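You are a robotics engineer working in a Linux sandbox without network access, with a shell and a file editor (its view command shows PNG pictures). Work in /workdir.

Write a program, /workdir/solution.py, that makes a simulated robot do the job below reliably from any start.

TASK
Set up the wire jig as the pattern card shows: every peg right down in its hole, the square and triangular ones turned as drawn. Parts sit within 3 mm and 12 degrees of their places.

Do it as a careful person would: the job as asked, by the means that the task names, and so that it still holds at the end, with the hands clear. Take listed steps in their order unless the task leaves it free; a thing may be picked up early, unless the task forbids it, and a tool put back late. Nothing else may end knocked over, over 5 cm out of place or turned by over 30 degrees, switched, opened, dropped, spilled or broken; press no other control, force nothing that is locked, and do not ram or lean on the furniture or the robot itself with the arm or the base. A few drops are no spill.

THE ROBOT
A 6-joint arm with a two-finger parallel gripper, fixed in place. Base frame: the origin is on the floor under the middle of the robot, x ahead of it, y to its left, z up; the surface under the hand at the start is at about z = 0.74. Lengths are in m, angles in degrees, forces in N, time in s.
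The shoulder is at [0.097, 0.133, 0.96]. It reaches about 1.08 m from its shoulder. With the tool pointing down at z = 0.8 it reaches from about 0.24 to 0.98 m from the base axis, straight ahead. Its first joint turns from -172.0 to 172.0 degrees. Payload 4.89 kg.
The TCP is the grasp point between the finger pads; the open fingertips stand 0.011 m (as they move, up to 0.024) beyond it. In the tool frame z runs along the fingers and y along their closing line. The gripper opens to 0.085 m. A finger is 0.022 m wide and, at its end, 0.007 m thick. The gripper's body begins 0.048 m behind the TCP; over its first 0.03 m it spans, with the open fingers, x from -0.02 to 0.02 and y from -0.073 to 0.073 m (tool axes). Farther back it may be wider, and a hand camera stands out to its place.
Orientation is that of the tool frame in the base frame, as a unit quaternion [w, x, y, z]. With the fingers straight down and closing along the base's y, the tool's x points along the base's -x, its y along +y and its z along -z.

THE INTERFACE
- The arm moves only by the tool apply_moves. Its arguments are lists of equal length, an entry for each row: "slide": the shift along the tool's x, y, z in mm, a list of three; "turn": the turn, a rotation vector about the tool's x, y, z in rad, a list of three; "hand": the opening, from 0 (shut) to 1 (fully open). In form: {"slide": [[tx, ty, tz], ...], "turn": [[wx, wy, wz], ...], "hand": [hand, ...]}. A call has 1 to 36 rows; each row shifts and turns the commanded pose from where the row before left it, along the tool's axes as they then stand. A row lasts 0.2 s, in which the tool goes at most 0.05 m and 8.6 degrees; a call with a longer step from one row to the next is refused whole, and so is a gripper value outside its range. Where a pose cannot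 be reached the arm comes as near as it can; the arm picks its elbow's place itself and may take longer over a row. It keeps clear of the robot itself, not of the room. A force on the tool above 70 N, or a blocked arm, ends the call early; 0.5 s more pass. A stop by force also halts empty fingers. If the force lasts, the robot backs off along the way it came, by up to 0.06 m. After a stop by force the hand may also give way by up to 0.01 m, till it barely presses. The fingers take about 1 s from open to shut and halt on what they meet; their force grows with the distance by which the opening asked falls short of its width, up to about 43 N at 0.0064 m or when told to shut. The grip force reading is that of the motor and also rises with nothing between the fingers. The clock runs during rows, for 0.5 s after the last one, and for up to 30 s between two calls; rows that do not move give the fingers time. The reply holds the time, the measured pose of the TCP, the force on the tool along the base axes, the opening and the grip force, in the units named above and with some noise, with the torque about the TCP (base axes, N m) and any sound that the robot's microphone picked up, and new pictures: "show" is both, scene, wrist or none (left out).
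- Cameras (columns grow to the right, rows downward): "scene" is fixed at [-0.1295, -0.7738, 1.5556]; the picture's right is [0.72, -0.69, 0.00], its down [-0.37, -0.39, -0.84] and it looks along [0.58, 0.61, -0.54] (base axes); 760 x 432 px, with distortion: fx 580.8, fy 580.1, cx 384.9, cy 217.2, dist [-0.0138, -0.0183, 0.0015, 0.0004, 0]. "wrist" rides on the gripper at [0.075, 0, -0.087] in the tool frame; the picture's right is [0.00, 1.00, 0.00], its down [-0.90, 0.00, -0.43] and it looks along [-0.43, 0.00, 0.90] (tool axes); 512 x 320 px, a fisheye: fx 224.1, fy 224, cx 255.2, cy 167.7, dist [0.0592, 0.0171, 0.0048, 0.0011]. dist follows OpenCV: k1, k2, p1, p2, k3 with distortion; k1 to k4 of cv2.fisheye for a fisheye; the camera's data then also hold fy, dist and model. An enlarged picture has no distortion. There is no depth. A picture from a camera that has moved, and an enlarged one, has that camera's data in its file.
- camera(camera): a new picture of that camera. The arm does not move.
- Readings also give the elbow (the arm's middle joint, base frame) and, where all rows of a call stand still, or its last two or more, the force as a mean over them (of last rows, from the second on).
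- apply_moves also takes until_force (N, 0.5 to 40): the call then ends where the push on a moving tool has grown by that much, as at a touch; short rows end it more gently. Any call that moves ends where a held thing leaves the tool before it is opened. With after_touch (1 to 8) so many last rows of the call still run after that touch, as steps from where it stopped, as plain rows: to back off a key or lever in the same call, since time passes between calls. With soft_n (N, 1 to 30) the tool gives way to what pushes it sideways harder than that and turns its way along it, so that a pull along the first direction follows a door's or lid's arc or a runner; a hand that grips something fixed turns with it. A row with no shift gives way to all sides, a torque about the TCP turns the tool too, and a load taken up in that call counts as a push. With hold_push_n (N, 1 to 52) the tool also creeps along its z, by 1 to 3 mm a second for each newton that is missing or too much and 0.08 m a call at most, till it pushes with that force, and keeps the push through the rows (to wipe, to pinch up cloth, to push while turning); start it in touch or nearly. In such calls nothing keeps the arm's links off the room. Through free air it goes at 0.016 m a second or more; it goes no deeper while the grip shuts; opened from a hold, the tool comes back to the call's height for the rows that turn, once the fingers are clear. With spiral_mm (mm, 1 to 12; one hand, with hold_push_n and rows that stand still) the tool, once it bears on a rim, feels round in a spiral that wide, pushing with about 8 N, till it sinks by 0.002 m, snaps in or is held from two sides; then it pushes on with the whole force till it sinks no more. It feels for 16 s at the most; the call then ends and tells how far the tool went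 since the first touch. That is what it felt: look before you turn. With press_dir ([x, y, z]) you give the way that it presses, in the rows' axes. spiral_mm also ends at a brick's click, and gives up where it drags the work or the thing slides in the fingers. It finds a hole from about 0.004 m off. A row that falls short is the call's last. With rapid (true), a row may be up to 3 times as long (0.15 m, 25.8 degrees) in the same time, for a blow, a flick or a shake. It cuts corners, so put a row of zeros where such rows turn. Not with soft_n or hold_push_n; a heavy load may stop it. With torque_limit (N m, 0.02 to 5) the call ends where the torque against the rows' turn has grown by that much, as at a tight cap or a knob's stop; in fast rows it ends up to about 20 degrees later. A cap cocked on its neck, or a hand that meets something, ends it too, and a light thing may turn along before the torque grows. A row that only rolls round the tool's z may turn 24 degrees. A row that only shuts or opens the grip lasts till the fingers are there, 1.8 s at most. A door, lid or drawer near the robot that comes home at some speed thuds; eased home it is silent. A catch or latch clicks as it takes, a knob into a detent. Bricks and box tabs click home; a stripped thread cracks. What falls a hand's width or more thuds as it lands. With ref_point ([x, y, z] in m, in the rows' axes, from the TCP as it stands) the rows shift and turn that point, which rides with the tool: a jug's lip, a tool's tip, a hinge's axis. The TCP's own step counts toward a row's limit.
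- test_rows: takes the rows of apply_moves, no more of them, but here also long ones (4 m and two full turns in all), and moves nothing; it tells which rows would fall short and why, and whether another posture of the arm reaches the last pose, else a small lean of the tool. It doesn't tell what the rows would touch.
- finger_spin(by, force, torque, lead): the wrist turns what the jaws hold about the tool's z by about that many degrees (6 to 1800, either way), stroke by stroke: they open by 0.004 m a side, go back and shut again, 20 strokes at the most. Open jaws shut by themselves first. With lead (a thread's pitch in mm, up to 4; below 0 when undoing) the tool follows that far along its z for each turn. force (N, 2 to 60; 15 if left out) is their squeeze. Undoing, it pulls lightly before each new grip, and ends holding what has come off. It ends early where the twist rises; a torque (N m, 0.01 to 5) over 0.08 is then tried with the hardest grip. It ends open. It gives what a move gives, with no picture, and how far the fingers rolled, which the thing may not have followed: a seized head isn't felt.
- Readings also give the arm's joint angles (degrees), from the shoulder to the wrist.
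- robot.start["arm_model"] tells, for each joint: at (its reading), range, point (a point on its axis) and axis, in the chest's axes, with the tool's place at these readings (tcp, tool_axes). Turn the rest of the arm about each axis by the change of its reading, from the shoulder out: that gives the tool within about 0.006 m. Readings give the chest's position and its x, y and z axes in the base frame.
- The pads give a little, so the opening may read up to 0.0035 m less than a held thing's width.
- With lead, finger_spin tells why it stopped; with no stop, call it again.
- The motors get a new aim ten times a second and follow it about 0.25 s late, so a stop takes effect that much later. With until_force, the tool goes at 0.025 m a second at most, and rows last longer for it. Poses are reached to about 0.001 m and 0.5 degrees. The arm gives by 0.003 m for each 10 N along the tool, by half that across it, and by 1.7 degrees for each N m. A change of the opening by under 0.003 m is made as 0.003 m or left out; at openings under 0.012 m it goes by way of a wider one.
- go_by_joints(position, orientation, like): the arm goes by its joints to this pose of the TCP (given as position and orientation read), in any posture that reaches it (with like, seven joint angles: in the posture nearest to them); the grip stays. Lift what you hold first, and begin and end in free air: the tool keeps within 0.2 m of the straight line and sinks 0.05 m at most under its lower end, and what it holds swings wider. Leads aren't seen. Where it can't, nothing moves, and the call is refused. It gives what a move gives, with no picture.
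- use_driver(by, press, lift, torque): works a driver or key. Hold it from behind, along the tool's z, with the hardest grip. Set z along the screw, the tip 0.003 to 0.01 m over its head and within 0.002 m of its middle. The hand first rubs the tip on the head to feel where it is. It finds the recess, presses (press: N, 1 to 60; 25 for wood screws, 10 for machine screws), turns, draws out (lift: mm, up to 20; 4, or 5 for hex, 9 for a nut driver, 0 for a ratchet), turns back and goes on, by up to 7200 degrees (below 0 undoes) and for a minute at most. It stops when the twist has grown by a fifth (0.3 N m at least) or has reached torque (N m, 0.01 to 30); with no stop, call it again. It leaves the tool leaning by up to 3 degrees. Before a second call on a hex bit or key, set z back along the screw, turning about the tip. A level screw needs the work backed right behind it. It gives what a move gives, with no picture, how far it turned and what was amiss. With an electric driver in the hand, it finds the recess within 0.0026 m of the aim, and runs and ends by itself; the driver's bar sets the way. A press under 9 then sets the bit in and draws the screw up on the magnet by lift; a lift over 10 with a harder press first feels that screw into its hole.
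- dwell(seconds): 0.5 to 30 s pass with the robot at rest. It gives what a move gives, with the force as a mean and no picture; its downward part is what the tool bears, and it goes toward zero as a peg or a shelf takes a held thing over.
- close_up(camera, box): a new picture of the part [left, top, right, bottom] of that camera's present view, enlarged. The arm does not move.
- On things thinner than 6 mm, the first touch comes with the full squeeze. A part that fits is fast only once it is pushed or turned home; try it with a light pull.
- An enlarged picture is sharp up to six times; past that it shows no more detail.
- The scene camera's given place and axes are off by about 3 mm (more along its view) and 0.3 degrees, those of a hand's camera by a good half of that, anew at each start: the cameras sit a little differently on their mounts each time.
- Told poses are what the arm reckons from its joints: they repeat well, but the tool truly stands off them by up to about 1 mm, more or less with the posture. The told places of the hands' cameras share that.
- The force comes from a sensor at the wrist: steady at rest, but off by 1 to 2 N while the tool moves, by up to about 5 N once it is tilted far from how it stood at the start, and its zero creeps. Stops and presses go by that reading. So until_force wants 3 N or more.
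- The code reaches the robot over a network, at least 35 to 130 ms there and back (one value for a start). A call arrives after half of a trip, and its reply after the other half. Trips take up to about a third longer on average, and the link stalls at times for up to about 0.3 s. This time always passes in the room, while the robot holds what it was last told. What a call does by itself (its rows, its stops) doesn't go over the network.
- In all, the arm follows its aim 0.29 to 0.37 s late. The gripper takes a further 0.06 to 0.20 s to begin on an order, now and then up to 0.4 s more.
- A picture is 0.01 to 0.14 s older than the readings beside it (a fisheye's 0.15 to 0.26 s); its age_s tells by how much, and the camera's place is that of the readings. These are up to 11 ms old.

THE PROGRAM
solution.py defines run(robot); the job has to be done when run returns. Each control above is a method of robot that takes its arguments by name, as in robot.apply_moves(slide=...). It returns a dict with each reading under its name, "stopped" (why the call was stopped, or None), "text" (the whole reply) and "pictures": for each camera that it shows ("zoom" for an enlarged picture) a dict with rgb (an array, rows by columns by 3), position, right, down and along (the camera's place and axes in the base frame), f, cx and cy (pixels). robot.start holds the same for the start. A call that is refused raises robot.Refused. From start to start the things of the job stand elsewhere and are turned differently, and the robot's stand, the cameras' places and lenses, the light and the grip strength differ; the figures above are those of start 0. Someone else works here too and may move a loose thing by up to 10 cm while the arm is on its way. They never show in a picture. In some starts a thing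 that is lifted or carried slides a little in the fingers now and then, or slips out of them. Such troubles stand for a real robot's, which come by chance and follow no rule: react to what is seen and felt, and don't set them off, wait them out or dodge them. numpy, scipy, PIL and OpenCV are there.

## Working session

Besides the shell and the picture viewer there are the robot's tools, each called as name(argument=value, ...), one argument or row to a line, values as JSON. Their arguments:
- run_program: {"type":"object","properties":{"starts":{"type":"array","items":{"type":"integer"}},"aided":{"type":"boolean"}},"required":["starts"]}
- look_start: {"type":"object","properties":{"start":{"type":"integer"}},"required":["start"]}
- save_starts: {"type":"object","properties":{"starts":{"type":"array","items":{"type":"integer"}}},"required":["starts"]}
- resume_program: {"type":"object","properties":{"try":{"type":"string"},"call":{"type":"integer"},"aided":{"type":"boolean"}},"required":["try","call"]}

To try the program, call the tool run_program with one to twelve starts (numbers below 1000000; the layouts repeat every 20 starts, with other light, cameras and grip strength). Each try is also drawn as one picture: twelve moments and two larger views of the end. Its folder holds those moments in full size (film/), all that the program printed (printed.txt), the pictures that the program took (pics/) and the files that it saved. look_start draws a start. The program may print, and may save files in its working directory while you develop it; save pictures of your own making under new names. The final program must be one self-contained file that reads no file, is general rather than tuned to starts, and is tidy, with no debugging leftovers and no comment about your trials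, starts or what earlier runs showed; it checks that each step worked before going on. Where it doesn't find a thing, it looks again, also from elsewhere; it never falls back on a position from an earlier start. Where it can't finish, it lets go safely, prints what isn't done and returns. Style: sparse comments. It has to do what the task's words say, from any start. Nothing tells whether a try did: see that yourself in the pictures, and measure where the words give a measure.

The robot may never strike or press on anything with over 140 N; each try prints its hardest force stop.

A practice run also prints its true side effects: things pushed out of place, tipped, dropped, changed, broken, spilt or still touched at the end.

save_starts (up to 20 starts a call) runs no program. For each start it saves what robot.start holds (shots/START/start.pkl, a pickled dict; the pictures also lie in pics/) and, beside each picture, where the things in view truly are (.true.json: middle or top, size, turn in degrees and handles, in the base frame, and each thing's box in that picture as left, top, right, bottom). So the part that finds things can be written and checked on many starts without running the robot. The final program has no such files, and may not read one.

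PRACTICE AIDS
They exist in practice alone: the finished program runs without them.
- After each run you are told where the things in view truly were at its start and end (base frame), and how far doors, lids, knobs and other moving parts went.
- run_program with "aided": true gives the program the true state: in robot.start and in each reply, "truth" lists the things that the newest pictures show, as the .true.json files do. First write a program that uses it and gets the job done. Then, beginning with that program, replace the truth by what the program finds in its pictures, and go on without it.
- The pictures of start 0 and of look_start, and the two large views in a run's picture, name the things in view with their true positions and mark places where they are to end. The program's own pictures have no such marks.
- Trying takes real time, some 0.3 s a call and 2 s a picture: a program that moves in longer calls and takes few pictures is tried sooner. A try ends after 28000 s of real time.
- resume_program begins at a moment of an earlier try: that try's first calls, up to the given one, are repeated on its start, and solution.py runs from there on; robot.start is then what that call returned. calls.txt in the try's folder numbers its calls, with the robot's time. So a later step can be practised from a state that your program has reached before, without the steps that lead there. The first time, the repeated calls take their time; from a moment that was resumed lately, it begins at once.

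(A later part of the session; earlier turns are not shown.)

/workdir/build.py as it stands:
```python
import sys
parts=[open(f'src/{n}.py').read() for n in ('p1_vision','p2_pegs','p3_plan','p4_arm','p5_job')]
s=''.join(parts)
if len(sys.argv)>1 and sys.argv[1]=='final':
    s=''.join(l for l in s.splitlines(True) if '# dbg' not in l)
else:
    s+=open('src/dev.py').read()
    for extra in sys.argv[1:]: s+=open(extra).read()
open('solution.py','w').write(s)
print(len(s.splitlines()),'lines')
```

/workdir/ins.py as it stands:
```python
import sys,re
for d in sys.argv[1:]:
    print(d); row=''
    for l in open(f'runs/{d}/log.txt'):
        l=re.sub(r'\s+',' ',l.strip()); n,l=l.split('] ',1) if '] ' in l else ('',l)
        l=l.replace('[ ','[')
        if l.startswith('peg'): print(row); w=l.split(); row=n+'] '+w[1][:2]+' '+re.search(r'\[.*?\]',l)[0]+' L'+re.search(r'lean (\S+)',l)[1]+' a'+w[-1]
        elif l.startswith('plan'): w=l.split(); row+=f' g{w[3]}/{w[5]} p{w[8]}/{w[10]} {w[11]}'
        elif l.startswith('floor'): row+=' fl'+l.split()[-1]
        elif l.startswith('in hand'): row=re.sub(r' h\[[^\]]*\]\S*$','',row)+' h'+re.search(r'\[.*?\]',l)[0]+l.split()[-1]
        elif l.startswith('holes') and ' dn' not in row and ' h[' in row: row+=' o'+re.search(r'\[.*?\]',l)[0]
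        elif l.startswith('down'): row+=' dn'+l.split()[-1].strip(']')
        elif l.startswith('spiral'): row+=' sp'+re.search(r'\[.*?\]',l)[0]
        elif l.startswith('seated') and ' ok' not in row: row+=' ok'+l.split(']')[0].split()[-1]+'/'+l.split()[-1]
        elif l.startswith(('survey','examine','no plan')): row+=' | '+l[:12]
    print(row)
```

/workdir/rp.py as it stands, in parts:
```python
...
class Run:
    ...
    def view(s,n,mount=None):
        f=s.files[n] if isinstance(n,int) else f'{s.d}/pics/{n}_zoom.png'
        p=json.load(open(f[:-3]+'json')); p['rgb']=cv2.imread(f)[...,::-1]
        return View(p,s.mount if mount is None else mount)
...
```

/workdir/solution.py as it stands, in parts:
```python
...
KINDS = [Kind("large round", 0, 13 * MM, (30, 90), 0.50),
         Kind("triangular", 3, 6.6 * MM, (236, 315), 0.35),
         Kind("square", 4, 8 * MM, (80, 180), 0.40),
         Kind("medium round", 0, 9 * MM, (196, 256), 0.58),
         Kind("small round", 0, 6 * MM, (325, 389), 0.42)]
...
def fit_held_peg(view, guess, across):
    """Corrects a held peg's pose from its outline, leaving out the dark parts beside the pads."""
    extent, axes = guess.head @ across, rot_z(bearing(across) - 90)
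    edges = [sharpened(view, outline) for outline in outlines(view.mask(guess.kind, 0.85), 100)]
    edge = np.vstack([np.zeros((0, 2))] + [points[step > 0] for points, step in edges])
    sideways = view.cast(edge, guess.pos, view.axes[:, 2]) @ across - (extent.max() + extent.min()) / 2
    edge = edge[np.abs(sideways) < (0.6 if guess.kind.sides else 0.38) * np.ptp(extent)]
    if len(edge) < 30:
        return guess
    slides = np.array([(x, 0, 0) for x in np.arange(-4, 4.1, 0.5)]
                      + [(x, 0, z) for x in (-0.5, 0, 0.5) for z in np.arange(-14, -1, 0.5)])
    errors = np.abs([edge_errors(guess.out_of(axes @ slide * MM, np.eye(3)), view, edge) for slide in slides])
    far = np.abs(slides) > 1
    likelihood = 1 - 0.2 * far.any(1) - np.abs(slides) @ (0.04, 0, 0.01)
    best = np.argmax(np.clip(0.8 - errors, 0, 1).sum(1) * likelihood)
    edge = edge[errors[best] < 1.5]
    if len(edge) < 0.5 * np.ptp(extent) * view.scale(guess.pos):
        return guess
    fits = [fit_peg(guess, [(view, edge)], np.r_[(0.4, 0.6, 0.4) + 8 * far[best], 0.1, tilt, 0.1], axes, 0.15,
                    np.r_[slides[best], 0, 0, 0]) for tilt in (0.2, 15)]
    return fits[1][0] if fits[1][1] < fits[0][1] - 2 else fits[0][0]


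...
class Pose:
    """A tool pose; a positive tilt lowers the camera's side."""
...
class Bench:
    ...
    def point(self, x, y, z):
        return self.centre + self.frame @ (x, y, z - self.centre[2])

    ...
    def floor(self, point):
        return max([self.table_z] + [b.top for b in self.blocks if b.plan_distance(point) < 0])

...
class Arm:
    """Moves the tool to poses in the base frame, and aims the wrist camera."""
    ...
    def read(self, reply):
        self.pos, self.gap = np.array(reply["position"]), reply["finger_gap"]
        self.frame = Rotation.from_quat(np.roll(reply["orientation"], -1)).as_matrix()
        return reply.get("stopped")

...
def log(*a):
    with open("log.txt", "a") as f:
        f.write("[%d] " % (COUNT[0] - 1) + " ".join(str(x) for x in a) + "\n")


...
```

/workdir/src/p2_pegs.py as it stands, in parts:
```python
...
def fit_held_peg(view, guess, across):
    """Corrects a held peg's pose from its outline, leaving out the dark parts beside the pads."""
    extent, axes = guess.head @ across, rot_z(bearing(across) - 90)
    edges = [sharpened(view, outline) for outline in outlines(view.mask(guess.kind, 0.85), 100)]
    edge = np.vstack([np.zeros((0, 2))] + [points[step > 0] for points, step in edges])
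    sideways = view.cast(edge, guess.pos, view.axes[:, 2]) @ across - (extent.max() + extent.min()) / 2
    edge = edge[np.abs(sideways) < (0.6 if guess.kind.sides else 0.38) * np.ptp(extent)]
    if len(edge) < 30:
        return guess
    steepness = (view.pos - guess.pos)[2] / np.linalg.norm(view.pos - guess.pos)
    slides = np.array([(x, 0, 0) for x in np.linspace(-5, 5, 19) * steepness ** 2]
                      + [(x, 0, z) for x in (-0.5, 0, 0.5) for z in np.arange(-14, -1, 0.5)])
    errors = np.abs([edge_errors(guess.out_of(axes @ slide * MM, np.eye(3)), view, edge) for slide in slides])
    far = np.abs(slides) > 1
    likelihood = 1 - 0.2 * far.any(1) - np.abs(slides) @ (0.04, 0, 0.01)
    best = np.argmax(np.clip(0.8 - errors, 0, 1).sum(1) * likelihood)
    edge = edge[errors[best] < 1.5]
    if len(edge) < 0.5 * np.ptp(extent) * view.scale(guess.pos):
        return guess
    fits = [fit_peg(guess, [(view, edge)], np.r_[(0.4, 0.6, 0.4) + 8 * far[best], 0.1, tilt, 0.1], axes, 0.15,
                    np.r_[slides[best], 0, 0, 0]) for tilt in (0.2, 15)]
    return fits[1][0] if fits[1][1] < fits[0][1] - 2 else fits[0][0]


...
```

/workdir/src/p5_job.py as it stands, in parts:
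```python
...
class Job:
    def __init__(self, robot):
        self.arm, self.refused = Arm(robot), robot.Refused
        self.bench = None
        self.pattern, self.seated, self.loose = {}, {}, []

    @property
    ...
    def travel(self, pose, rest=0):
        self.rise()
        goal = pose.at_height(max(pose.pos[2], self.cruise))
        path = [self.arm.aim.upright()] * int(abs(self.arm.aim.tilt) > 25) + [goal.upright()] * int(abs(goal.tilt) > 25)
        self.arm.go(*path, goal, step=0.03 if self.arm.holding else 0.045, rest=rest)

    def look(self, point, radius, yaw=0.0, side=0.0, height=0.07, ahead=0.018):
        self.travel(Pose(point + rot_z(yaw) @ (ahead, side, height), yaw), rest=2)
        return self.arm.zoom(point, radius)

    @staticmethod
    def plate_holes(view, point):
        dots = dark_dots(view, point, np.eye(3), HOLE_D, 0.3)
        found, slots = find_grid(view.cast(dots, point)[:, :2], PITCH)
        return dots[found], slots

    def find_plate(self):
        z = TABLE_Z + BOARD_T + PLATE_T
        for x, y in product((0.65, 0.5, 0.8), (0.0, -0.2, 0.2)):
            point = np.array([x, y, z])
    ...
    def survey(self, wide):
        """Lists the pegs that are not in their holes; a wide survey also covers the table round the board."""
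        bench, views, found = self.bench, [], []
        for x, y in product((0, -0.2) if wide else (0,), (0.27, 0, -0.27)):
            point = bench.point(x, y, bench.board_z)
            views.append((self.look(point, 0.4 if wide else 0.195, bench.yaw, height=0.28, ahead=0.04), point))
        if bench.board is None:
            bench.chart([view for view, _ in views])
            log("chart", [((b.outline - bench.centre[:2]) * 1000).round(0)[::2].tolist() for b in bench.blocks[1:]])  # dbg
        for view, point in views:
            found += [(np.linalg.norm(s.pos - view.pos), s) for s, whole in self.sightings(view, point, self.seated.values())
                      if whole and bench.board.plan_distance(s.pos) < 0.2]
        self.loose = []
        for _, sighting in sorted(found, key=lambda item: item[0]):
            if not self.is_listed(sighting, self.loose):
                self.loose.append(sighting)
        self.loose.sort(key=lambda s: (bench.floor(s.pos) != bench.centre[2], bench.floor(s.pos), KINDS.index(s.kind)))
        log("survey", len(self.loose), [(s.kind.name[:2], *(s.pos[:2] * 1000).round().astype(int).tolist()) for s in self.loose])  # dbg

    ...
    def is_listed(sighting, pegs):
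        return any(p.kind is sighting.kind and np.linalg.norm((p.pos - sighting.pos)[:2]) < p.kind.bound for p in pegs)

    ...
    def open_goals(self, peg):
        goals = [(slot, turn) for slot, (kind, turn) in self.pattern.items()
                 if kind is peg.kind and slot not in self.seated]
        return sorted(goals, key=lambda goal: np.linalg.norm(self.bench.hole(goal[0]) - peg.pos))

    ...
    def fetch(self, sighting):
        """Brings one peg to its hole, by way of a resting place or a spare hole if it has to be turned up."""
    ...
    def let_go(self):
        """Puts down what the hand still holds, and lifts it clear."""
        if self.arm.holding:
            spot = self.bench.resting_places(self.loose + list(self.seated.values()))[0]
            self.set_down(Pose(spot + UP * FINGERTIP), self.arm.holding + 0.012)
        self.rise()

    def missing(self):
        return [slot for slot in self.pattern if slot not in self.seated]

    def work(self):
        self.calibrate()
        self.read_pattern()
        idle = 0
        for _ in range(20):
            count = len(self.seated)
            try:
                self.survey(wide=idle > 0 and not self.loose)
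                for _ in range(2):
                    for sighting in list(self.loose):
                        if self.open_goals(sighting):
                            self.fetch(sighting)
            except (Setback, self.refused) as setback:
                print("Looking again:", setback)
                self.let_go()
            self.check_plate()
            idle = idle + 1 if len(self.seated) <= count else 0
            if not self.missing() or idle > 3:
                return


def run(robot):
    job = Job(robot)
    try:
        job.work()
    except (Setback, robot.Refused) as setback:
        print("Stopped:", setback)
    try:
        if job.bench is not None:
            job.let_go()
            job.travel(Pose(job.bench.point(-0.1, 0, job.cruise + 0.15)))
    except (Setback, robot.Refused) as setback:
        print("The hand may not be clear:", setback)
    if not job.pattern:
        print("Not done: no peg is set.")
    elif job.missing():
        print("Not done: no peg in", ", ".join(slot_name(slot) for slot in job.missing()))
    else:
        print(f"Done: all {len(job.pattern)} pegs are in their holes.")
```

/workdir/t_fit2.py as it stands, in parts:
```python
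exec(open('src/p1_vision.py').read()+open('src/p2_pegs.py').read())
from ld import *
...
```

```bash
cd /workdir && python3 - <<'E'
p='src/p2_pegs.py'; s=open(p).read()
s=s.replace('''    slides = np.array([(x, 0, 0) for x in np.arange(-4, 4.1, 0.5)]
''','''    steepness = (view.pos - guess.pos)[2] / np.linalg.norm(view.pos - guess.pos)
    slides = np.array([(x, 0, 0) for x in np.linspace(-5, 5, 19) * steepness ** 2]
''')
open(p,'w').write(s)
p='src/p5_job.py'; s=open(p).read()
old=s[s.index('    def work'):s.index('def run(robot)')]
new='''    def fill_plate(self, wide):
        self.survey(wide)
        for _ in range(2):
            for sighting in list(self.loose):
                if self.open_goals(sighting):
                    self.tried.append(sighting)
                    self.fetch(sighting)

    @staticmethod
    def attempt(step, *args):
        try:
            step(*args)
            return True
        except self.setbacks as setback:
            print("Setback:", setback)
            return False

    def work(self):
        if not all(any(self.attempt(step) for _ in range(2)) for step in (self.calibrate, self.read_pattern)):
            return
        most, idle = 0, 0
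        while idle < 5:
            self.attempt(self.fill_plate, idle > 0 and not any(map(self.open_goals, self.loose)))
            if self.attempt(self.let_go) and self.attempt(self.check_plate) and not self.missing():
                return
            most, idle = max(most, len(self.seated)), 0 if len(self.seated) > most else idle + 1

    def withdraw(self):
        if self.bench is not None:
            self.let_go()
            self.travel(Pose(self.bench.point(-0.1, 0, self.cruise + 0.15)))


'''.replace("    @staticmethod\n    def attempt(step","    def attempt(self, step")
s=s.replace(old,new)
old=s[s.index('    try:\n        job.work()'):s.index('    if not job.pattern:')]
s=s.replace(old,'''    job.work()
    if not any(job.attempt(job.withdraw) for _ in range(2)):
        print("Not done: the hand may not be clear.")
''')
s=s.replace('''        self.arm, self.refused = Arm(robot), robot.Refused
        self.bench = None
        self.pattern, self.seated, self.loose = {}, {}, []
''','''        self.arm, self.setbacks = Arm(robot), (Setback, robot.Refused)
        self.bench = None
        self.pattern, self.seated, self.loose, self.tried = {}, {}, [], []
''')
s=s.replace('''        self.loose.sort(key=lambda s: (bench.floor(s.pos) != bench.centre[2], bench.floor(s.pos), KINDS.index(s.kind)))
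''','''        self.loose.sort(key=lambda s: (sum(self.is_listed(s, [t]) for t in self.tried),
                                       bench.floor(s.pos) != bench.centre[2], bench.floor(s.pos), KINDS.index(s.kind)))
''')
s=s.replace('''            print("Setback:", setback)
''','''            print("Setback:", setback)
            log("SETBACK", setback)  # dbg
''')
open(p,'w').write(s)
E
sed -i "s/('survey','examine','no plan')): row+=' | '+l\[:12\]/('survey','examine','no plan','SETBACK')): row+=' | '+l[:12 if l[0]!='S' else 60]/" ins.py
python3 build.py; tail -75 solution.py | head -58
```

```text
1201 lines
    def let_go(self):
        """Puts down what the hand still holds, and lifts it clear."""
        if self.arm.holding:
            spot = self.bench.resting_places(self.loose + list(self.seated.values()))[0]
            self.set_down(Pose(spot + UP * FINGERTIP), self.arm.holding + 0.012)
        self.rise()

    def missing(self):
        return [slot for slot in self.pattern if slot not in self.seated]

    def fill_plate(self, wide):
        self.survey(wide)
        for _ in range(2):
            for sighting in list(self.loose):
                if self.open_goals(sighting):
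                    self.tried.append(sighting)
                    self.fetch(sighting)

    def attempt(self, step, *args):
        try:
            step(*args)
            return True
        except self.setbacks as setback:
            print("Setback:", setback)
            log("SETBACK", setback)  # dbg
            return False

    def work(self):
        if not all(any(self.attempt(step) for _ in range(2)) for step in (self.calibrate, self.read_pattern)):
            return
        most, idle = 0, 0
        while idle < 5:
            self.attempt(self.fill_plate, idle > 0 and not any(map(self.open_goals, self.loose)))
            if self.attempt(self.let_go) and self.attempt(self.check_plate) and not self.missing():
                return
            most, idle = max(most, len(self.seated)), 0 if len(self.seated) > most else idle + 1

    def withdraw(self):
        if self.bench is not None:
            self.let_go()
            self.travel(Pose(self.bench.point(-0.1, 0, self.cruise + 0.15)))


def run(robot):
    job = Job(robot)
    job.work()
    if not any(job.attempt(job.withdraw) for _ in range(2)):
        print("Not done: the hand may not be clear.")
    if not job.pattern:
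        print("Not done: no peg is set.")
    elif job.missing():
        print("Not done: no peg in", ", ".join(slot_name(slot) for slot in job.missing()))
    else:
        print(f"Done: all {len(job.pattern)} pegs are in their holes.")


import pickle
COUNT = [0]
```

run_program(
  starts=[16,20,21,22,23,24,25,26,27,28,29,30],
)

```text
start 16: the program ran to its end; ended at 477 s after 358 calls; force stops 0; side effects: none; picture: runs/011_start16/film.png
truly, at the start (base frame, m): large round peg middle [0.675, -0.31, 0.769], turned -90.0 degrees; medium round peg middle [0.675, 0.08, 0.769], turned -90.0 degrees; medium round peg middle [0.745, -0.212, 0.761], turned 179.0 degrees; medium round peg middle [0.62, 0.18, 0.769], turned -90.0 degrees; square peg middle [0.62, 0.08, 0.769], turned -45.0 degrees; square peg middle [0.675, -0.438, 0.767], turned -55.0 degrees; triangular peg middle [0.672, 0.129, 0.769], turned -60.0 degrees; small round peg middle [0.636, -0.225, 0.767], turned 67.0 degrees; small round peg middle [0.698, 0.036, 0.767], turned 106.0 degrees; small round peg middle [0.62, -0.31, 0.769], turned -90.0 degrees; small round peg middle [0.62, 0.13, 0.769], turned -90.0 degrees; small round peg middle [0.73, -0.31, 0.769], turned -90.0 degrees; small round peg middle [0.675, 0.18, 0.769], turned -90.0 degrees; steel peg plate middle [0.675, -0.09, 0.76], turned -90.0 degrees; grey project board middle [0.675, -0.09, 0.752], turned -90.0 degrees
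truly, at the end (base frame, m): large round peg middle [0.675, -0.089, 0.773], turned -91.0 degrees; medium round peg middle [0.729, -0.089, 0.773], turned -91.0 degrees; medium round peg middle [0.657, -0.143, 0.773], turned -171.0 degrees; medium round peg middle [0.657, -0.035, 0.773], turned -90.0 degrees; square peg middle [0.711, -0.053, 0.773], turned 0.0 degrees; square peg middle [0.711, -0.126, 0.773], turned -90.0 degrees; triangular peg middle [0.618, -0.089, 0.773], turned -90.0 degrees; small round peg middle [0.693, -0.161, 0.773], turned 157.0 degrees; small round peg middle [0.693, -0.018, 0.773], turned -179.0 degrees; small round peg middle [0.729, -0.161, 0.773], turned -89.0 degrees; small round peg middle [0.621, -0.054, 0.773], turned -120.0 degrees; small round peg middle [0.621, -0.125, 0.773], turned -59.0 degrees; small round peg middle [0.729, -0.017, 0.773], turned -90.0 degrees; steel peg plate middle [0.675, -0.09, 0.76], turned -90.0 degrees; grey project board middle [0.675, -0.09, 0.752], turned -90.0 degrees; pattern card middle [0.951, -0.061, 0.873], turned -90.0 degrees
Done: all 13 pegs are in their holes.

start 20: the program ran to its end; ended at 406 s after 329 calls; force stops 0; side effects: none; picture: runs/011_start20/film.png
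truly, at the start (base frame, m): large round peg middle [0.675, -0.26, 0.769], turned -90.0 degrees; medium round peg middle [0.675, 0.13, 0.769], turned -90.0 degrees; medium round peg middle [0.74, -0.179, 0.767], turned -117.0 degrees; medium round peg middle [0.62, 0.23, 0.769], turned -90.0 degrees; square peg middle [0.62, 0.13, 0.769], turned -45.0 degrees; square peg middle [0.668, -0.368, 0.767], turned -153.0 degrees; triangular peg middle [0.672, 0.178, 0.769], turned -60.0 degrees; small round peg middle [0.624, -0.174, 0.767], turned 47.0 degrees; small round peg middle [0.73, 0.13, 0.769], turned -90.0 degrees; small round peg middle [0.62, -0.26, 0.769], turned -90.0 degrees; small round peg middle [0.62, 0.18, 0.769], turned -90.0 degrees; small round peg middle [0.73, -0.26, 0.769], turned -90.0 degrees; small round peg middle [0.675, 0.23, 0.769], turned -90.0 degrees
truly, at the end (base frame, m): large round peg middle [0.675, -0.04, 0.773], turned -90.0 degrees; medium round peg middle [0.729, -0.04, 0.773], turned -90.0 degrees; medium round peg middle [0.657, -0.094, 0.773], turned -28.0 degrees; medium round peg middle [0.657, 0.014, 0.773], turned -91.0 degrees; square peg middle [0.711, -0.004, 0.773], turned 0.0 degrees; square peg middle [0.711, -0.076, 0.773], turned -180.0 degrees; triangular peg middle [0.617, -0.04, 0.773], turned -90.0 degrees; small round peg middle [0.693, -0.112, 0.773], turned 136.0 degrees; small round peg middle [0.621, -0.004, 0.773], turned -120.0 degrees; small round peg middle [0.729, -0.112, 0.773], turned -90.0 degrees; small round peg middle [0.729, 0.032, 0.773], turned -89.0 degrees; small round peg middle [0.621, -0.076, 0.773], turned -60.0 degrees; small round peg middle [0.693, 0.032, 0.773], turned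 -90.0 degrees; steel peg plate middle [0.675, -0.04, 0.76], turned -90.0 degrees; grey project board middle [0.675, -0.04, 0.752], turned -90.0 degrees; pattern card middle [0.947, -0.04, 0.873], turned -90.0 degrees
Done: all 13 pegs are in their holes.

start 21: the program ran to its end; ended at 425 s after 337 calls; force stops 0; side effects: none; picture: runs/011_start21/film.png
truly, at the start (base frame, m): large round peg middle [0.625, -0.26, 0.769], turned -90.0 degrees; medium round peg middle [0.625, 0.13, 0.769], turned -90.0 degrees; medium round peg middle [0.68, -0.21, 0.769], turned -90.0 degrees; medium round peg middle [0.57, 0.23, 0.769], turned -90.0 degrees; square peg middle [0.579, 0.086, 0.767], turned 41.0 degrees; square peg middle [0.641, -0.38, 0.767], turned 7.0 degrees; triangular peg middle [0.622, 0.179, 0.769], turned -60.0 degrees; small round peg middle [0.57, -0.21, 0.769], turned -90.0 degrees; small round peg middle [0.68, 0.13, 0.769], turned -90.0 degrees; small round peg middle [0.57, -0.26, 0.769], turned -90.0 degrees; small round peg middle [0.57, 0.18, 0.769], turned -90.0 degrees; small round peg middle [0.68, -0.26, 0.769], turned -90.0 degrees; small round peg middle [0.625, 0.23, 0.769], turned -90.0 degrees; steel peg plate middle [0.625, -0.04, 0.76], turned -90.0 degrees; grey project board middle [0.625, -0.04, 0.752], turned -90.0 degrees
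truly, at the end (base frame, m): large round peg middle [0.625, -0.039, 0.773], turned -90.0 degrees; medium round peg middle [0.679, -0.039, 0.773], turned -90.0 degrees; medium round peg middle [0.607, -0.093, 0.773], turned -90.0 degrees; medium round peg middle [0.607, 0.015, 0.773], turned -90.0 degrees; square peg middle [0.661, -0.004, 0.773], turned 0.0 degrees; square peg middle [0.661, -0.076, 0.773], turned 0.0 degrees; triangular peg middle [0.567, -0.04, 0.773], turned -90.0 degrees; small round peg middle [0.571, -0.075, 0.773], turned -59.0 degrees; small round peg middle [0.571, -0.003, 0.773], turned -120.0 degrees; small round peg middle [0.643, -0.112, 0.773], turned -90.0 degrees; small round peg middle [0.679, 0.032, 0.773], turned -90.0 degrees; small round peg middle [0.679, -0.111, 0.773], turned -90.0 degrees; small round peg middle [0.643, 0.032, 0.773], turned -90.0 degrees; steel peg plate middle [0.625, -0.04, 0.76], turned -90.0 degrees; grey project board middle [0.625, -0.04, 0.752], turned -90.0 degrees; pattern card middle [0.9, -0.018, 0.873], turned -89.0 degrees
Done: all 13 pegs are in their holes.

start 22: the program ran to its end; ended at 486 s after 376 calls; force stops 0; side effects: none; picture: runs/011_start22/film.png
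truly, at the start (base frame, m): large round peg middle [0.725, -0.36, 0.769], turned -90.0 degrees; medium round peg middle [0.725, 0.03, 0.769], turned -90.0 degrees; medium round peg middle [0.858, -0.267, 0.767], turned 81.0 degrees; medium round peg middle [0.67, 0.13, 0.769], turned -90.0 degrees; square peg middle [0.67, 0.03, 0.769], turned -45.0 degrees; square peg middle [0.754, -0.451, 0.767], turned 72.0 degrees; triangular peg middle [0.722, 0.079, 0.769], turned -60.0 degrees; small round peg middle [0.67, -0.31, 0.769], turned -90.0 degrees; small round peg middle [0.78, 0.03, 0.769], turned -90.0 degrees; small round peg middle [0.67, -0.36, 0.769], turned -90.0 degrees; small round peg middle [0.67, 0.08, 0.769], turned -90.0 degrees; small round peg middle [0.78, -0.36, 0.769], turned -90.0 degrees; small round peg middle [0.725, 0.13, 0.769], turned -90.0 degrees
truly, at the end (base frame, m): large round peg middle [0.725, -0.14, 0.773], turned -90.0 degrees; medium round peg middle [0.779, -0.139, 0.773], turned -90.0 degrees; medium round peg middle [0.707, -0.194, 0.773], turned 110.0 degrees; medium round peg middle [0.707, -0.085, 0.773], turned -90.0 degrees; square peg middle [0.761, -0.103, 0.773], turned -90.0 degrees; square peg middle [0.761, -0.176, 0.773], turned 90.0 degrees; triangular peg middle [0.668, -0.14, 0.773], turned -90.0 degrees; small round peg middle [0.671, -0.176, 0.773], turned -60.0 degrees; small round peg middle [0.671, -0.103, 0.773], turned -121.0 degrees; small round peg middle [0.743, -0.212, 0.773], turned -90.0 degrees; small round peg middle [0.779, -0.068, 0.773], turned -90.0 degrees; small round peg middle [0.779, -0.211, 0.773], turned -90.0 degrees; small round peg middle [0.743, -0.067, 0.773], turned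 -90.0 degrees; steel peg plate middle [0.725, -0.14, 0.76], turned -90.0 degrees; grey project board middle [0.725, -0.14, 0.752], turned -90.0 degrees; pattern card middle [0.997, -0.14, 0.873], turned -90.0 degrees
Setback: the medium round peg is not where it was seen
Done: all 13 pegs are in their holes.

start 23: the program ran to its end; ended at 498 s after 374 calls; force stops 0; side effects: none; picture: runs/011_start23/film.png
truly, at the start (base frame, m): large round peg middle [0.675, -0.31, 0.769], turned -90.0 degrees; medium round peg middle [0.675, 0.08, 0.769], turned -90.0 degrees; medium round peg middle [0.73, -0.26, 0.769], turned -90.0 degrees; medium round peg middle [0.62, 0.18, 0.769], turned -90.0 degrees; square peg middle [0.62, 0.08, 0.769], turned -45.0 degrees; square peg middle [0.666, -0.417, 0.767], turned 158.0 degrees; triangular peg middle [0.672, 0.128, 0.769], turned -60.0 degrees; small round peg middle [0.62, -0.26, 0.769], turned -90.0 degrees; small round peg middle [0.73, 0.08, 0.769], turned -90.0 degrees; small round peg middle [0.62, -0.31, 0.769], turned -90.0 degrees; small round peg middle [0.62, 0.13, 0.769], turned -90.0 degrees; small round peg middle [0.73, -0.31, 0.769], turned -90.0 degrees; small round peg middle [0.675, 0.18, 0.769], turned -90.0 degrees
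truly, at the end (base frame, m): large round peg middle [0.675, -0.09, 0.773], turned -90.0 degrees; medium round peg middle [0.729, -0.09, 0.773], turned -90.0 degrees; medium round peg middle [0.657, -0.144, 0.773], turned -90.0 degrees; medium round peg middle [0.657, -0.036, 0.773], turned -90.0 degrees; square peg middle [0.711, -0.054, 0.773], turned -1.0 degrees; square peg middle [0.711, -0.126, 0.773], turned 0.0 degrees; triangular peg middle [0.617, -0.09, 0.773], turned -90.0 degrees; small round peg middle [0.621, -0.126, 0.773], turned -60.0 degrees; small round peg middle [0.621, -0.054, 0.773], turned -120.0 degrees; small round peg middle [0.693, -0.162, 0.773], turned -90.0 degrees; small round peg middle [0.729, -0.018, 0.773], turned -90.0 degrees; small round peg middle [0.729, -0.162, 0.773], turned -90.0 degrees; small round peg middle [0.693, -0.018, 0.773], turned -90.0 degrees; steel peg plate middle [0.675, -0.09, 0.76], turned -90.0 degrees; grey project board middle [0.675, -0.09, 0.752], turned -90.0 degrees; pattern card middle [0.947, -0.09, 0.873], turned -90.0 degrees
Setback: the fingers did not close on the peg
Done: all 13 pegs are in their holes.

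start 24: the program ran to its end; ended at 422 s after 335 calls; force stops 0; side effects: none; picture: runs/011_start24/film.png
truly, at the start (base frame, m): large round peg middle [0.625, -0.26, 0.769], turned -90.0 degrees; medium round peg middle [0.625, 0.13, 0.769], turned -90.0 degrees; medium round peg middle [0.765, -0.154, 0.767], turned 57.0 degrees; medium round peg middle [0.57, 0.23, 0.769], turned -90.0 degrees; square peg middle [0.57, 0.13, 0.769], turned -45.0 degrees; square peg middle [0.625, -0.31, 0.769], turned -45.0 degrees; triangular peg middle [0.622, 0.179, 0.769], turned -60.0 degrees; small round peg middle [0.57, -0.21, 0.769], turned -90.0 degrees; small round peg middle [0.68, 0.13, 0.769], turned -90.0 degrees; small round peg middle [0.57, -0.26, 0.769], turned -90.0 degrees; small round peg middle [0.57, 0.18, 0.769], turned -90.0 degrees; small round peg middle [0.68, -0.26, 0.769], turned -90.0 degrees; small round peg middle [0.625, 0.23, 0.769], turned -90.0 degrees
truly, at the end (base frame, m): large round peg middle [0.625, -0.039, 0.773], turned -60.0 degrees; medium round peg middle [0.607, -0.093, 0.773], turned -90.0 degrees; medium round peg middle [0.679, -0.04, 0.773], turned 56.0 degrees; medium round peg middle [0.607, 0.015, 0.773], turned -90.0 degrees; square peg middle [0.661, -0.004, 0.773], turned -91.0 degrees; square peg middle [0.661, -0.075, 0.773], turned -1.0 degrees; triangular peg middle [0.572, -0.042, 0.773], turned 30.0 degrees; small round peg middle [0.571, -0.076, 0.773], turned -60.0 degrees; small round peg middle [0.571, -0.004, 0.773], turned -120.0 degrees; small round peg middle [0.643, -0.111, 0.773], turned -90.0 degrees; small round peg middle [0.679, 0.032, 0.773], turned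 -90.0 degrees; small round peg middle [0.679, -0.111, 0.773], turned -90.0 degrees; small round peg middle [0.643, 0.033, 0.773], turned -90.0 degrees; steel peg plate middle [0.625, -0.04, 0.76], turned -90.0 degrees; grey project board middle [0.625, -0.04, 0.752], turned -90.0 degrees; pattern card middle [0.9, -0.038, 0.873], turned -90.0 degrees
Done: all 13 pegs are in their holes.

start 25: the program ran to its end; ended at 877 s after 605 calls; force stops 0; side effects: none; picture: runs/011_start25/film.png
truly, at the start (base frame, m): large round peg middle [0.625, -0.26, 0.769], turned -90.0 degrees; medium round peg middle [0.625, 0.13, 0.769], turned -90.0 degrees; medium round peg middle [0.753, -0.217, 0.767], turned -134.0 degrees; medium round peg middle [0.57, 0.23, 0.769], turned -90.0 degrees; square peg middle [0.57, 0.13, 0.769], turned -45.0 degrees; square peg middle [0.625, -0.31, 0.769], turned -45.0 degrees; triangular peg middle [0.622, 0.178, 0.769], turned -60.0 degrees; small round peg middle [0.596, -0.179, 0.767], turned 75.0 degrees; small round peg middle [0.68, 0.13, 0.769], turned -90.0 degrees; small round peg middle [0.57, -0.26, 0.769], turned -90.0 degrees; small round peg middle [0.57, 0.18, 0.769], turned -90.0 degrees; small round peg middle [0.68, -0.26, 0.769], turned -90.0 degrees; small round peg middle [0.625, 0.23, 0.769], turned -90.0 degrees; steel peg plate middle [0.625, -0.04, 0.76], turned -90.0 degrees; grey project board middle [0.625, -0.04, 0.752], turned -90.0 degrees
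truly, at the end (base frame, m): large round peg middle [0.626, -0.04, 0.773], turned -59.0 degrees; medium round peg middle [0.679, -0.04, 0.773], turned -161.0 degrees; medium round peg middle [0.607, -0.094, 0.773], turned -134.0 degrees; medium round peg middle [0.608, 0.014, 0.773], turned -90.0 degrees; square peg middle [0.661, -0.004, 0.773], turned -88.0 degrees; square peg middle [0.661, -0.076, 0.773], turned 0.0 degrees; triangular peg middle [0.506, -0.031, 0.757], turned 20.0 degrees; small round peg middle [0.643, -0.112, 0.773], turned 165.0 degrees; small round peg middle [0.572, -0.004, 0.773], turned -34.0 degrees; small round peg middle [0.679, -0.112, 0.773], turned -90.0 degrees; small round peg middle [0.679, 0.032, 0.773], turned -90.0 degrees; small round peg middle [0.571, -0.076, 0.773], turned -135.0 degrees; small round peg middle [0.643, 0.032, 0.773], turned -90.0 degrees; steel peg plate middle [0.625, -0.04, 0.76], turned -90.0 degrees; grey project board middle [0.625, -0.04, 0.752], turned -90.0 degrees; pattern card middle [0.897, -0.04, 0.873], turned -90.0 degrees
Setback: the peg has left the fingers
Setback: the peg has left the fingers
Setback: the peg has left the fingers
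Setback: the peg has left the fingers
Setback: the peg has left the fingers
Setback: the peg has left the fingers
Setback: the peg has left the fingers
Setback: the peg has left the fingers
Setback: the peg has left the fingers
Setback: the peg has left the fingers
Not done: no peg in E1

start 26: the program ran to its end; ended at 442 s after 346 calls; force stops 0; side effects: none; picture: runs/011_start26/film.png
truly, at the start (base frame, m): large round peg middle [0.675, -0.26, 0.769], turned -90.0 degrees; medium round peg middle [0.675, 0.13, 0.769], turned -90.0 degrees; medium round peg middle [0.792, -0.188, 0.767], turned -156.0 degrees; medium round peg middle [0.567, 0.216, 0.761], turned -91.0 degrees; square peg middle [0.62, 0.13, 0.769], turned -45.0 degrees; square peg middle [0.666, -0.385, 0.767], turned -50.0 degrees; triangular peg middle [0.672, 0.178, 0.769], turned -60.0 degrees; small round peg middle [0.631, -0.177, 0.767], turned -15.0 degrees; small round peg middle [0.73, 0.13, 0.769], turned -90.0 degrees; small round peg middle [0.62, -0.26, 0.769], turned -90.0 degrees; small round peg middle [0.62, 0.18, 0.769], turned -90.0 degrees; small round peg middle [0.73, -0.26, 0.769], turned -90.0 degrees; small round peg middle [0.675, 0.23, 0.769], turned -90.0 degrees
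truly, at the end (base frame, m): large round peg middle [0.675, -0.04, 0.773], turned -90.0 degrees; medium round peg middle [0.657, -0.094, 0.773], turned -90.0 degrees; medium round peg middle [0.729, -0.04, 0.773], turned -155.0 degrees; medium round peg middle [0.657, 0.014, 0.773], turned 100.0 degrees; square peg middle [0.711, -0.004, 0.773], turned -90.0 degrees; square peg middle [0.711, -0.076, 0.773], turned -90.0 degrees; triangular peg middle [0.618, -0.04, 0.773], turned -89.0 degrees; small round peg middle [0.693, -0.112, 0.773], turned 75.0 degrees; small round peg middle [0.621, -0.004, 0.773], turned -120.0 degrees; small round peg middle [0.729, -0.112, 0.773], turned -90.0 degrees; small round peg middle [0.729, 0.032, 0.773], turned -90.0 degrees; small round peg middle [0.621, -0.076, 0.773], turned -60.0 degrees; small round peg middle [0.693, 0.032, 0.773], turned -90.0 degrees; steel peg plate middle [0.675, -0.04, 0.76], turned -90.0 degrees; grey project board middle [0.675, -0.04, 0.752], turned -90.0 degrees; pattern card middle [0.947, -0.04, 0.873], turned -90.0 degrees
Done: all 13 pegs are in their holes.

start 27: the program ran to its end; ended at 912 s after 663 calls; force stops 0; side effects: none; picture: runs/011_start27/film.png
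truly, at the start (base frame, m): large round peg middle [0.625, -0.26, 0.769], turned -90.0 degrees; medium round peg middle [0.625, 0.13, 0.769], turned -90.0 degrees; medium round peg middle [0.744, -0.209, 0.767], turned 16.0 degrees; medium round peg middle [0.57, 0.23, 0.769], turned -90.0 degrees; square peg middle [0.57, 0.13, 0.769], turned -45.0 degrees; square peg middle [0.621, -0.406, 0.767], turned 75.0 degrees; triangular peg middle [0.622, 0.179, 0.769], turned -60.0 degrees; small round peg middle [0.582, -0.162, 0.758], turned -2.0 degrees; small round peg middle [0.68, 0.13, 0.769], turned -90.0 degrees; small round peg middle [0.57, -0.26, 0.769], turned -90.0 degrees; small round peg middle [0.57, 0.18, 0.769], turned -90.0 degrees; small round peg middle [0.68, -0.26, 0.769], turned -90.0 degrees; small round peg middle [0.625, 0.23, 0.769], turned -90.0 degrees; steel peg plate middle [0.625, -0.04, 0.76], turned -90.0 degrees; grey project board middle [0.625, -0.04, 0.752], turned -90.0 degrees
truly, at the end (base frame, m): large round peg middle [0.625, -0.04, 0.773], turned -90.0 degrees; medium round peg middle [0.679, -0.04, 0.773], turned -90.0 degrees; medium round peg middle [0.607, -0.094, 0.773], turned 13.0 degrees; medium round peg middle [0.607, 0.014, 0.773], turned -89.0 degrees; square peg middle [0.661, -0.004, 0.773], turned 0.0 degrees; square peg middle [0.661, -0.076, 0.773], turned 90.0 degrees; triangular peg middle [0.597, -0.037, 0.773], turned -127.0 degrees; small round peg middle [0.571, -0.076, 0.773], turned 34.0 degrees; small round peg middle [0.571, -0.004, 0.773], turned -120.0 degrees; small round peg middle [0.643, -0.112, 0.773], turned -90.0 degrees; small round peg middle [0.679, 0.032, 0.773], turned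 -90.0 degrees; small round peg middle [0.679, -0.112, 0.773], turned -90.0 degrees; small round peg middle [0.643, 0.032, 0.773], turned -90.0 degrees; steel peg plate middle [0.625, -0.04, 0.76], turned -90.0 degrees; grey project board middle [0.625, -0.04, 0.752], turned -90.0 degrees; pattern card middle [0.897, -0.04, 0.873], turned -90.0 degrees
Setback: the fingers did not close on the peg
Setback: the peg has left the fingers
Setback: the fingers did not close on the peg
Setback: the fingers did not close on the peg
Setback: the peg has left the fingers
Setback: the peg has left the fingers
Setback: the peg has left the fingers
Setback: the peg has left the fingers
Setback: the peg has left the fingers
Setback: the peg has left the fingers
Setback: the peg has left the fingers
Not done: no peg in E1

start 28: the program ran to its end; ended at 408 s after 342 calls; force stops 0; side effects: none; picture: runs/011_start28/film.png
truly, at the start (base frame, m): large round peg middle [0.625, -0.26, 0.769], turned -90.0 degrees; medium round peg middle [0.625, 0.13, 0.769], turned -90.0 degrees; medium round peg middle [0.772, -0.221, 0.767], turned 57.0 degrees; medium round peg middle [0.57, 0.23, 0.769], turned -90.0 degrees; square peg middle [0.57, 0.13, 0.769], turned -45.0 degrees; square peg middle [0.625, -0.31, 0.769], turned -45.0 degrees; triangular peg middle [0.622, 0.178, 0.769], turned -60.0 degrees; small round peg middle [0.591, -0.161, 0.767], turned -35.0 degrees; small round peg middle [0.65, 0.094, 0.767], turned 168.0 degrees; small round peg middle [0.57, -0.26, 0.769], turned -90.0 degrees; small round peg middle [0.57, 0.18, 0.769], turned -90.0 degrees; small round peg middle [0.68, -0.26, 0.769], turned -90.0 degrees; small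 round peg middle [0.625, 0.23, 0.769], turned -90.0 degrees
truly, at the end (base frame, m): large round peg middle [0.625, -0.04, 0.773], turned -60.0 degrees; medium round peg middle [0.607, -0.094, 0.773], turned -90.0 degrees; medium round peg middle [0.679, -0.04, 0.773], turned 57.0 degrees; medium round peg middle [0.607, 0.014, 0.773], turned -90.0 degrees; square peg middle [0.661, -0.004, 0.773], turned -90.0 degrees; square peg middle [0.661, -0.076, 0.773], turned 0.0 degrees; triangular peg middle [0.567, -0.04, 0.773], turned -90.0 degrees; small round peg middle [0.643, -0.112, 0.773], turned 26.0 degrees; small round peg middle [0.643, 0.032, 0.773], turned -102.0 degrees; small round peg middle [0.679, -0.112, 0.773], turned -90.0 degrees; small round peg middle [0.571, -0.004, 0.773], turned -120.0 degrees; small round peg middle [0.571, -0.076, 0.773], turned -60.0 degrees; small round peg middle [0.679, 0.032, 0.773], turned -90.0 degrees; steel peg plate middle [0.625, -0.04, 0.76], turned -90.0 degrees; grey project board middle [0.625, -0.04, 0.752], turned -90.0 degrees; pattern card middle [0.897, -0.04, 0.873], turned -90.0 degrees
Done: all 13 pegs are in their holes.

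start 29: the program ran to its end; ended at 455 s after 340 calls; force stops 0; side effects: none; picture: runs/011_start29/film.png
truly, at the start (base frame, m): large round peg middle [0.725, -0.31, 0.769], turned -90.0 degrees; medium round peg middle [0.725, 0.08, 0.769], turned -90.0 degrees; medium round peg middle [0.767, -0.207, 0.761], turned 1.0 degrees; medium round peg middle [0.67, 0.18, 0.769], turned -90.0 degrees; square peg middle [0.68, 0.041, 0.767], turned -140.0 degrees; square peg middle [0.703, -0.448, 0.767], turned -172.0 degrees; triangular peg middle [0.722, 0.128, 0.769], turned -60.0 degrees; small round peg middle [0.67, -0.26, 0.769], turned -90.0 degrees; small round peg middle [0.78, 0.08, 0.769], turned -90.0 degrees; small round peg middle [0.67, -0.31, 0.769], turned -90.0 degrees; small round peg middle [0.67, 0.13, 0.769], turned -90.0 degrees; small round peg middle [0.78, -0.31, 0.769], turned -90.0 degrees; small round peg middle [0.725, 0.18, 0.769], turned -90.0 degrees; steel peg plate middle [0.725, -0.09, 0.76], turned -90.0 degrees; grey project board middle [0.725, -0.09, 0.752], turned -90.0 degrees
truly, at the end (base frame, m): large round peg middle [0.725, -0.09, 0.773], turned -90.0 degrees; medium round peg middle [0.707, -0.144, 0.773], turned -90.0 degrees; medium round peg middle [0.707, -0.036, 0.773], turned -32.0 degrees; medium round peg middle [0.779, -0.09, 0.773], turned -90.0 degrees; square peg middle [0.761, -0.054, 0.773], turned -179.0 degrees; square peg middle [0.761, -0.126, 0.773], turned 180.0 degrees; triangular peg middle [0.667, -0.09, 0.773], turned -90.0 degrees; small round peg middle [0.671, -0.126, 0.773], turned -60.0 degrees; small round peg middle [0.671, -0.054, 0.773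], turned -120.0 degrees; small round peg middle [0.743, -0.162, 0.773], turned -90.0 degrees; small round peg middle [0.779, -0.018, 0.773], turned -90.0 degrees; small round peg middle [0.779, -0.162, 0.773], turned -90.0 degrees; small round peg middle [0.743, -0.018, 0.773], turned -90.0 degrees; steel peg plate middle [0.725, -0.09, 0.76], turned -90.0 degrees; grey project board middle [0.725, -0.09, 0.752], turned -90.0 degrees; pattern card middle [0.997, -0.09, 0.873], turned -90.0 degrees
Done: all 13 pegs are in their holes.

start 30: the program ran to its end; ended at 489 s after 391 calls; force stops 0; side effects: none; picture: runs/011_start30/film.png
truly, at the start (base frame, m): large round peg middle [0.625, -0.26, 0.769], turned -90.0 degrees; medium round peg middle [0.625, 0.13, 0.769], turned -90.0 degrees; medium round peg middle [0.737, -0.199, 0.767], turned -3.0 degrees; medium round peg middle [0.57, 0.23, 0.769], turned -90.0 degrees; square peg middle [0.57, 0.13, 0.769], turned -45.0 degrees; square peg middle [0.621, -0.355, 0.767], turned 124.0 degrees; triangular peg middle [0.622, 0.179, 0.769], turned -60.0 degrees; small round peg middle [0.57, -0.21, 0.769], turned -90.0 degrees; small round peg middle [0.68, 0.13, 0.769], turned -90.0 degrees; small round peg middle [0.57, -0.26, 0.769], turned -90.0 degrees; small round peg middle [0.57, 0.18, 0.769], turned -90.0 degrees; small round peg middle [0.68, -0.26, 0.769], turned -90.0 degrees; small round peg middle [0.625, 0.23, 0.769], turned -90.0 degrees; steel peg plate middle [0.625, -0.04, 0.76], turned -90.0 degrees; grey project board middle [0.625, -0.04, 0.752], turned -90.0 degrees
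truly, at the end (base frame, m): large round peg middle [0.625, -0.04, 0.773], turned -90.0 degrees; medium round peg middle [0.679, -0.04, 0.773], turned -90.0 degrees; medium round peg middle [0.607, -0.094, 0.773], turned -3.0 degrees; medium round peg middle [0.607, 0.014, 0.773], turned -89.0 degrees; square peg middle [0.661, -0.004, 0.773], turned -89.0 degrees; square peg middle [0.661, -0.076, 0.773], turned 90.0 degrees; triangular peg middle [0.568, -0.04, 0.773], turned -90.0 degrees; small round peg middle [0.679, -0.112, 0.773], turned -92.0 degrees; small round peg middle [0.571, -0.004, 0.773], turned -120.0 degrees; small round peg middle [0.643, -0.112, 0.773], turned -90.0 degrees; small round peg middle [0.679, 0.032, 0.773], turned -89.0 degrees; small round peg middle [0.571, -0.076, 0.773], turned -92.0 degrees; small round peg middle [0.643, 0.032, 0.773], turned -90.0 degrees; steel peg plate middle [0.625, -0.04, 0.76], turned -90.0 degrees; grey project board middle [0.625, -0.04, 0.752], turned -90.0 degrees; pattern card middle [0.899, -0.028, 0.873], turned -90.0 degrees
Setback: the peg has left the fingers
Done: all 13 pegs are in their holes.
```

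```bash
cd /workdir; python3 ins.py 011_start25 011_start27 011_start22 011_start23 011_start30 | cut -c1-200 | grep -v -E " dn-?[01]?\.?[0-9]* ok\S+$"
```

```text
011_start25
 | survey 13 [(
[23] la [624.6 -259.8 774.2] L0.4 a0.99 g-30/0 p0/0 E4 h[-0.25 0.31 -0.13]0.6 o[0.25 0.3 -0.19] dn9.52 sp[-0.01 -0.52 0.92] ok-0.2/0.93
[28] tr [625.6 180.2 773.3] L0.2 a1.00 g-60/0 p31/0 E1 | SETBACK the peg has left the fingers ok0.1/1.00 | survey 10 [(
[35] tr [559.8 -46. 774.2] L90.2 a0.91 g-110/-50 p1/40 E1 fl-1.2 | SETBACK the peg has left the fingers ok0.2/1.00 | survey 10 [(
[47] sq [570.5 130.3 773.6] L0.2 a0.99 g0/0 p-45/0 C6 h[0.18 0.1 0.1 ]0.2 o[0.41 0.08 0.09] dn7.42 sp[-0.45 -2.17 -0.38] ok0.1/0.99
[52] me [570.8 230.2 773.7] L0.5 a0.89 g0/0 p0/0 B3 h[-0.19 0.49 -0.12]0.3 o[0.21 0.36 0.28] dn7.84 sp[0.84 -1.41 -0.26] ok0.5/0.98
[57] me [625.3 130.2 774.2] L0.5 a0.88 g0/0 p0/0 E7 | SETBACK the peg has left the fingers ok0.1/1.00 | survey 7 [('
[64] me [670.8 87. 760.4] L90.0 a0.89 g-53/0 p90/0 None | SETBACK the peg has left the fingers ok0.2/1.00 | survey 7 [('
[101] tr [561.1 -39.5 774.4] L89.9 a0.75 g76/0 p90/0 None fl-1.4 | SETBACK the peg has left the fingers ok0.1/1.00 | survey 1 [('
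[108] tr [561. -40.2 774.1] L90.1 a0.91 g75/0 p90/-0 None fl-1.6 | SETBACK the peg has left the fingers ok0.1/1.00 | survey 1 [('
[118] tr [560.6 -40.1 774.7] L90.1 a0.90 g77/0 p90/-0 None fl-1.6 | SETBACK the peg has left the fingers ok0.2/1.00 | survey 1 [('
[128] tr [560.8 -37.5 773.7] L90.0 a0.82 g76/0 p90/0 None fl-1.7 | SETBACK the peg has left the fingers ok0.2/1.00 | survey 1 [('
[138] tr [560.4 -36. 773.6] L90.0 a0.83 g76/40 p90/-50 A1 fl-1.1 | SETBACK the peg has left the fingers ok0.2/1.01 | survey 1 [('
[148] tr [555. -25.5 778.4] L179.6 a0.83 g-90/-50 p-90/40 None fl-0.6
[150] tr [508.8 -51.2 758.7] L89.9 a0.79 g89/40 p90/-50 A1 fl-1.3 | SETBACK the peg has left the fingers ok0.2/1.00
011_start27
 | survey 13 [(
[23] sm [581.3 -157.2 756.8] L90.1 a0.87 g88/0 p90/0 None fl-0.7
[25] sm [501.6 -48.8 757.2] L90.0 a0.98 g90/-50 p75/40 G1 fl-0.1 h[0.08 0.02 0.01]-39.8 o[-0.23 -0.98 0.51] dn9.63 sp[4.82 -3.58 5.53] h[6.02 -0.01 7.35]-39.8 dn-3.54 ok0.1/0.84
[36] tr [624.6 181.2 772.5] L0.1 a0.97 g-60/0 p-90/0 E1 h[0.09 0.07 12.67]-0.0 o[-0.04 0.01 -0.08] dn-2.39 | examine fail
[43] tr [556.8 -10.7 774.1] L90.1 a0.80 g-40/40 p-90/-50 A1 fl-1.0 | SETBACK the fingers did not close on the peg ok0.1/0.95 | survey 9 [('
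[50] tr [564.7 -18.3 774.3] L90.0 a1.01 g-37/-50 p90/40 A1 fl-1.1 | SETBACK the peg has left the fingers ok0.1/0.98 | survey 9 [('
[62] me [568.7 230.1 774. ] L2.9 a0.77 g0/0 p0/-3 B3 h[-0.04 0.14 -0.02]2.8 o[0.3 -0.14 -0.12] dn9.67 sp[-0.17 -0.94 0.67] ok-0.1/0.88
[92] sm [678.8 130.4 773.7] L0.2 a1.00 | no plan
[94] tr [563.6 -18.7 775. ] L89.9 a1.02 g-38/40 p90/-50 A1 fl-1.1 | SETBACK the fingers did not close on the peg ok0.2/0.97 | survey 2 [('
[101] tr [579.2 -29.7 773.9] L90.0 a0.94 g-3/40 p90/-50 A1 fl-0.9 | SETBACK the fingers did not close on the peg ok0.2/0.97 | survey 2 [('
[108] tr [594.6 -26.5 774.6] L90.0 a0.89 g-38/0 p-90/-0 None fl-1.3 | SETBACK the peg has left the fingers ok0.1/0.96 | survey 2 [('
[120] tr [593.3 -27.1 774.3] L89.9 a0.92 g-38/0 p-90/0 None fl-1.3 | SETBACK the peg has left the fingers ok0./0.97 | survey 1 [('
[127] tr [594.3 -28.7 773.7] L90.0 a0.94 g-38/0 p-90/0 None fl-1.4 | SETBACK the peg has left the fingers ok0.3/0.96 | survey 1 [('
[137] tr [594.6 -30. 773.8] L90.0 a0.93 g-38/0 p-90/-0 None fl-1.3 | SETBACK the peg has left the fingers ok0./0.98 | survey 1 [('
[147] tr [594.3 -30.1 773.1] L90.0 a0.95 g-37/0 p-90/-0 None fl-1.4 | SETBACK the peg has left the fingers ok0.3/0.97 | survey 1 [('
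[157] tr [594.4 -30.9 774.8] L90.2 a0.92 g-38/0 p-90/-0 None fl-1.3 | SETBACK the peg has left the fingers ok0.2/0.97 | survey 1 [('
[167] tr [593.9 -30.6 773.8] L90.0 a0.94 g-37/0 p-90/-0 None fl-1.4 | SETBACK the peg has left the fingers ok0.1/0.97
011_start22
 | survey 13 [(
[13] sq [754.4 -450.2 771.6] L0.3 a1.00 g27/0 p45/0 G6 h[0.06 0. 0.07]0.1 o[-0.08 -0.1 0.17] dn0.19 ok-0.3/0.99 | examine fail | SETBACK the medium round peg is not where it was seen | survey 12 [(
[27] me [836.3 -353. 760.6] L90.0 a0.98 g-13/0 p0/0 None
[29] me [602. -147.9 760.5] L90.1 a0.98 g-90/40 p-90/-50 H3 fl-1.1 h[-0.18 0.02 -0.12]50.3 o[0.44 -0.41 0.02] dn sp[-1.96 0.36 1.2 ] ok0.1/0.87
011_start23
 | survey 13 [(
[13] sq [667.2 -416.9 771.5] L0.3 a0.95 g23/0 p45/0 G6 | SETBACK the fingers did not close on the peg | survey 13 [(
[18] sq [593.8 -408.4 759.8] L89.9 a0.93 g64/0 p0/0 None fl-1.8
[75] sm [621.7 -260.2 773.6] L0.2 a0.98 g0/0 p30/0 G1 h[-0.28 -0.06 -0.16]0.3 o[0.12 -0.22 0.28] dn7.79 sp[0.51 1.46 -0.31] ok-0.2/0.99
011_start30
 | survey 13 [(
[13] sq [622.5 -355.5 771.2] L0.2 a1.00 g79/0 p45/0 G6 h[-1.29 -0.39 -0.01]0.0 o[-0.15 -0.01 -0.04] dn10.05 sp[0.12 0.66 0.45] ok0.1/0.99
[38] me [571.1 229.5 773.9] L0.5 a0.85 g0/0 p0/0 B3 h[-0.14 -0.43 -0.04]0.8 o[0.07 0.09 0.03] dn8.19 sp[-1.11 -0.11 0.79] ok0.2/1.00
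[63] sm [681.4 -260.6 773.8] L0.2 a1.00 g0/0 p0/0 I7 | SETBACK the peg has left the fingers ok0.4/0.99 | survey 3 [('
[70] sm [682.6 -148.5 757.7] L89.9 a0.86 g87/0 p90/-0 None fl-0.6
[72] sm [506.9 -52.3 757. ] L90.0 a0.98 g90/-50 p75/40 G1 fl-0.2 h[-0.1 -0.19 -0.05]-39.8 o[-0.24 -0.4 0.1 ] dn9.66 sp[-1.08 0.88 -0.44] ok0.5/0.85
```

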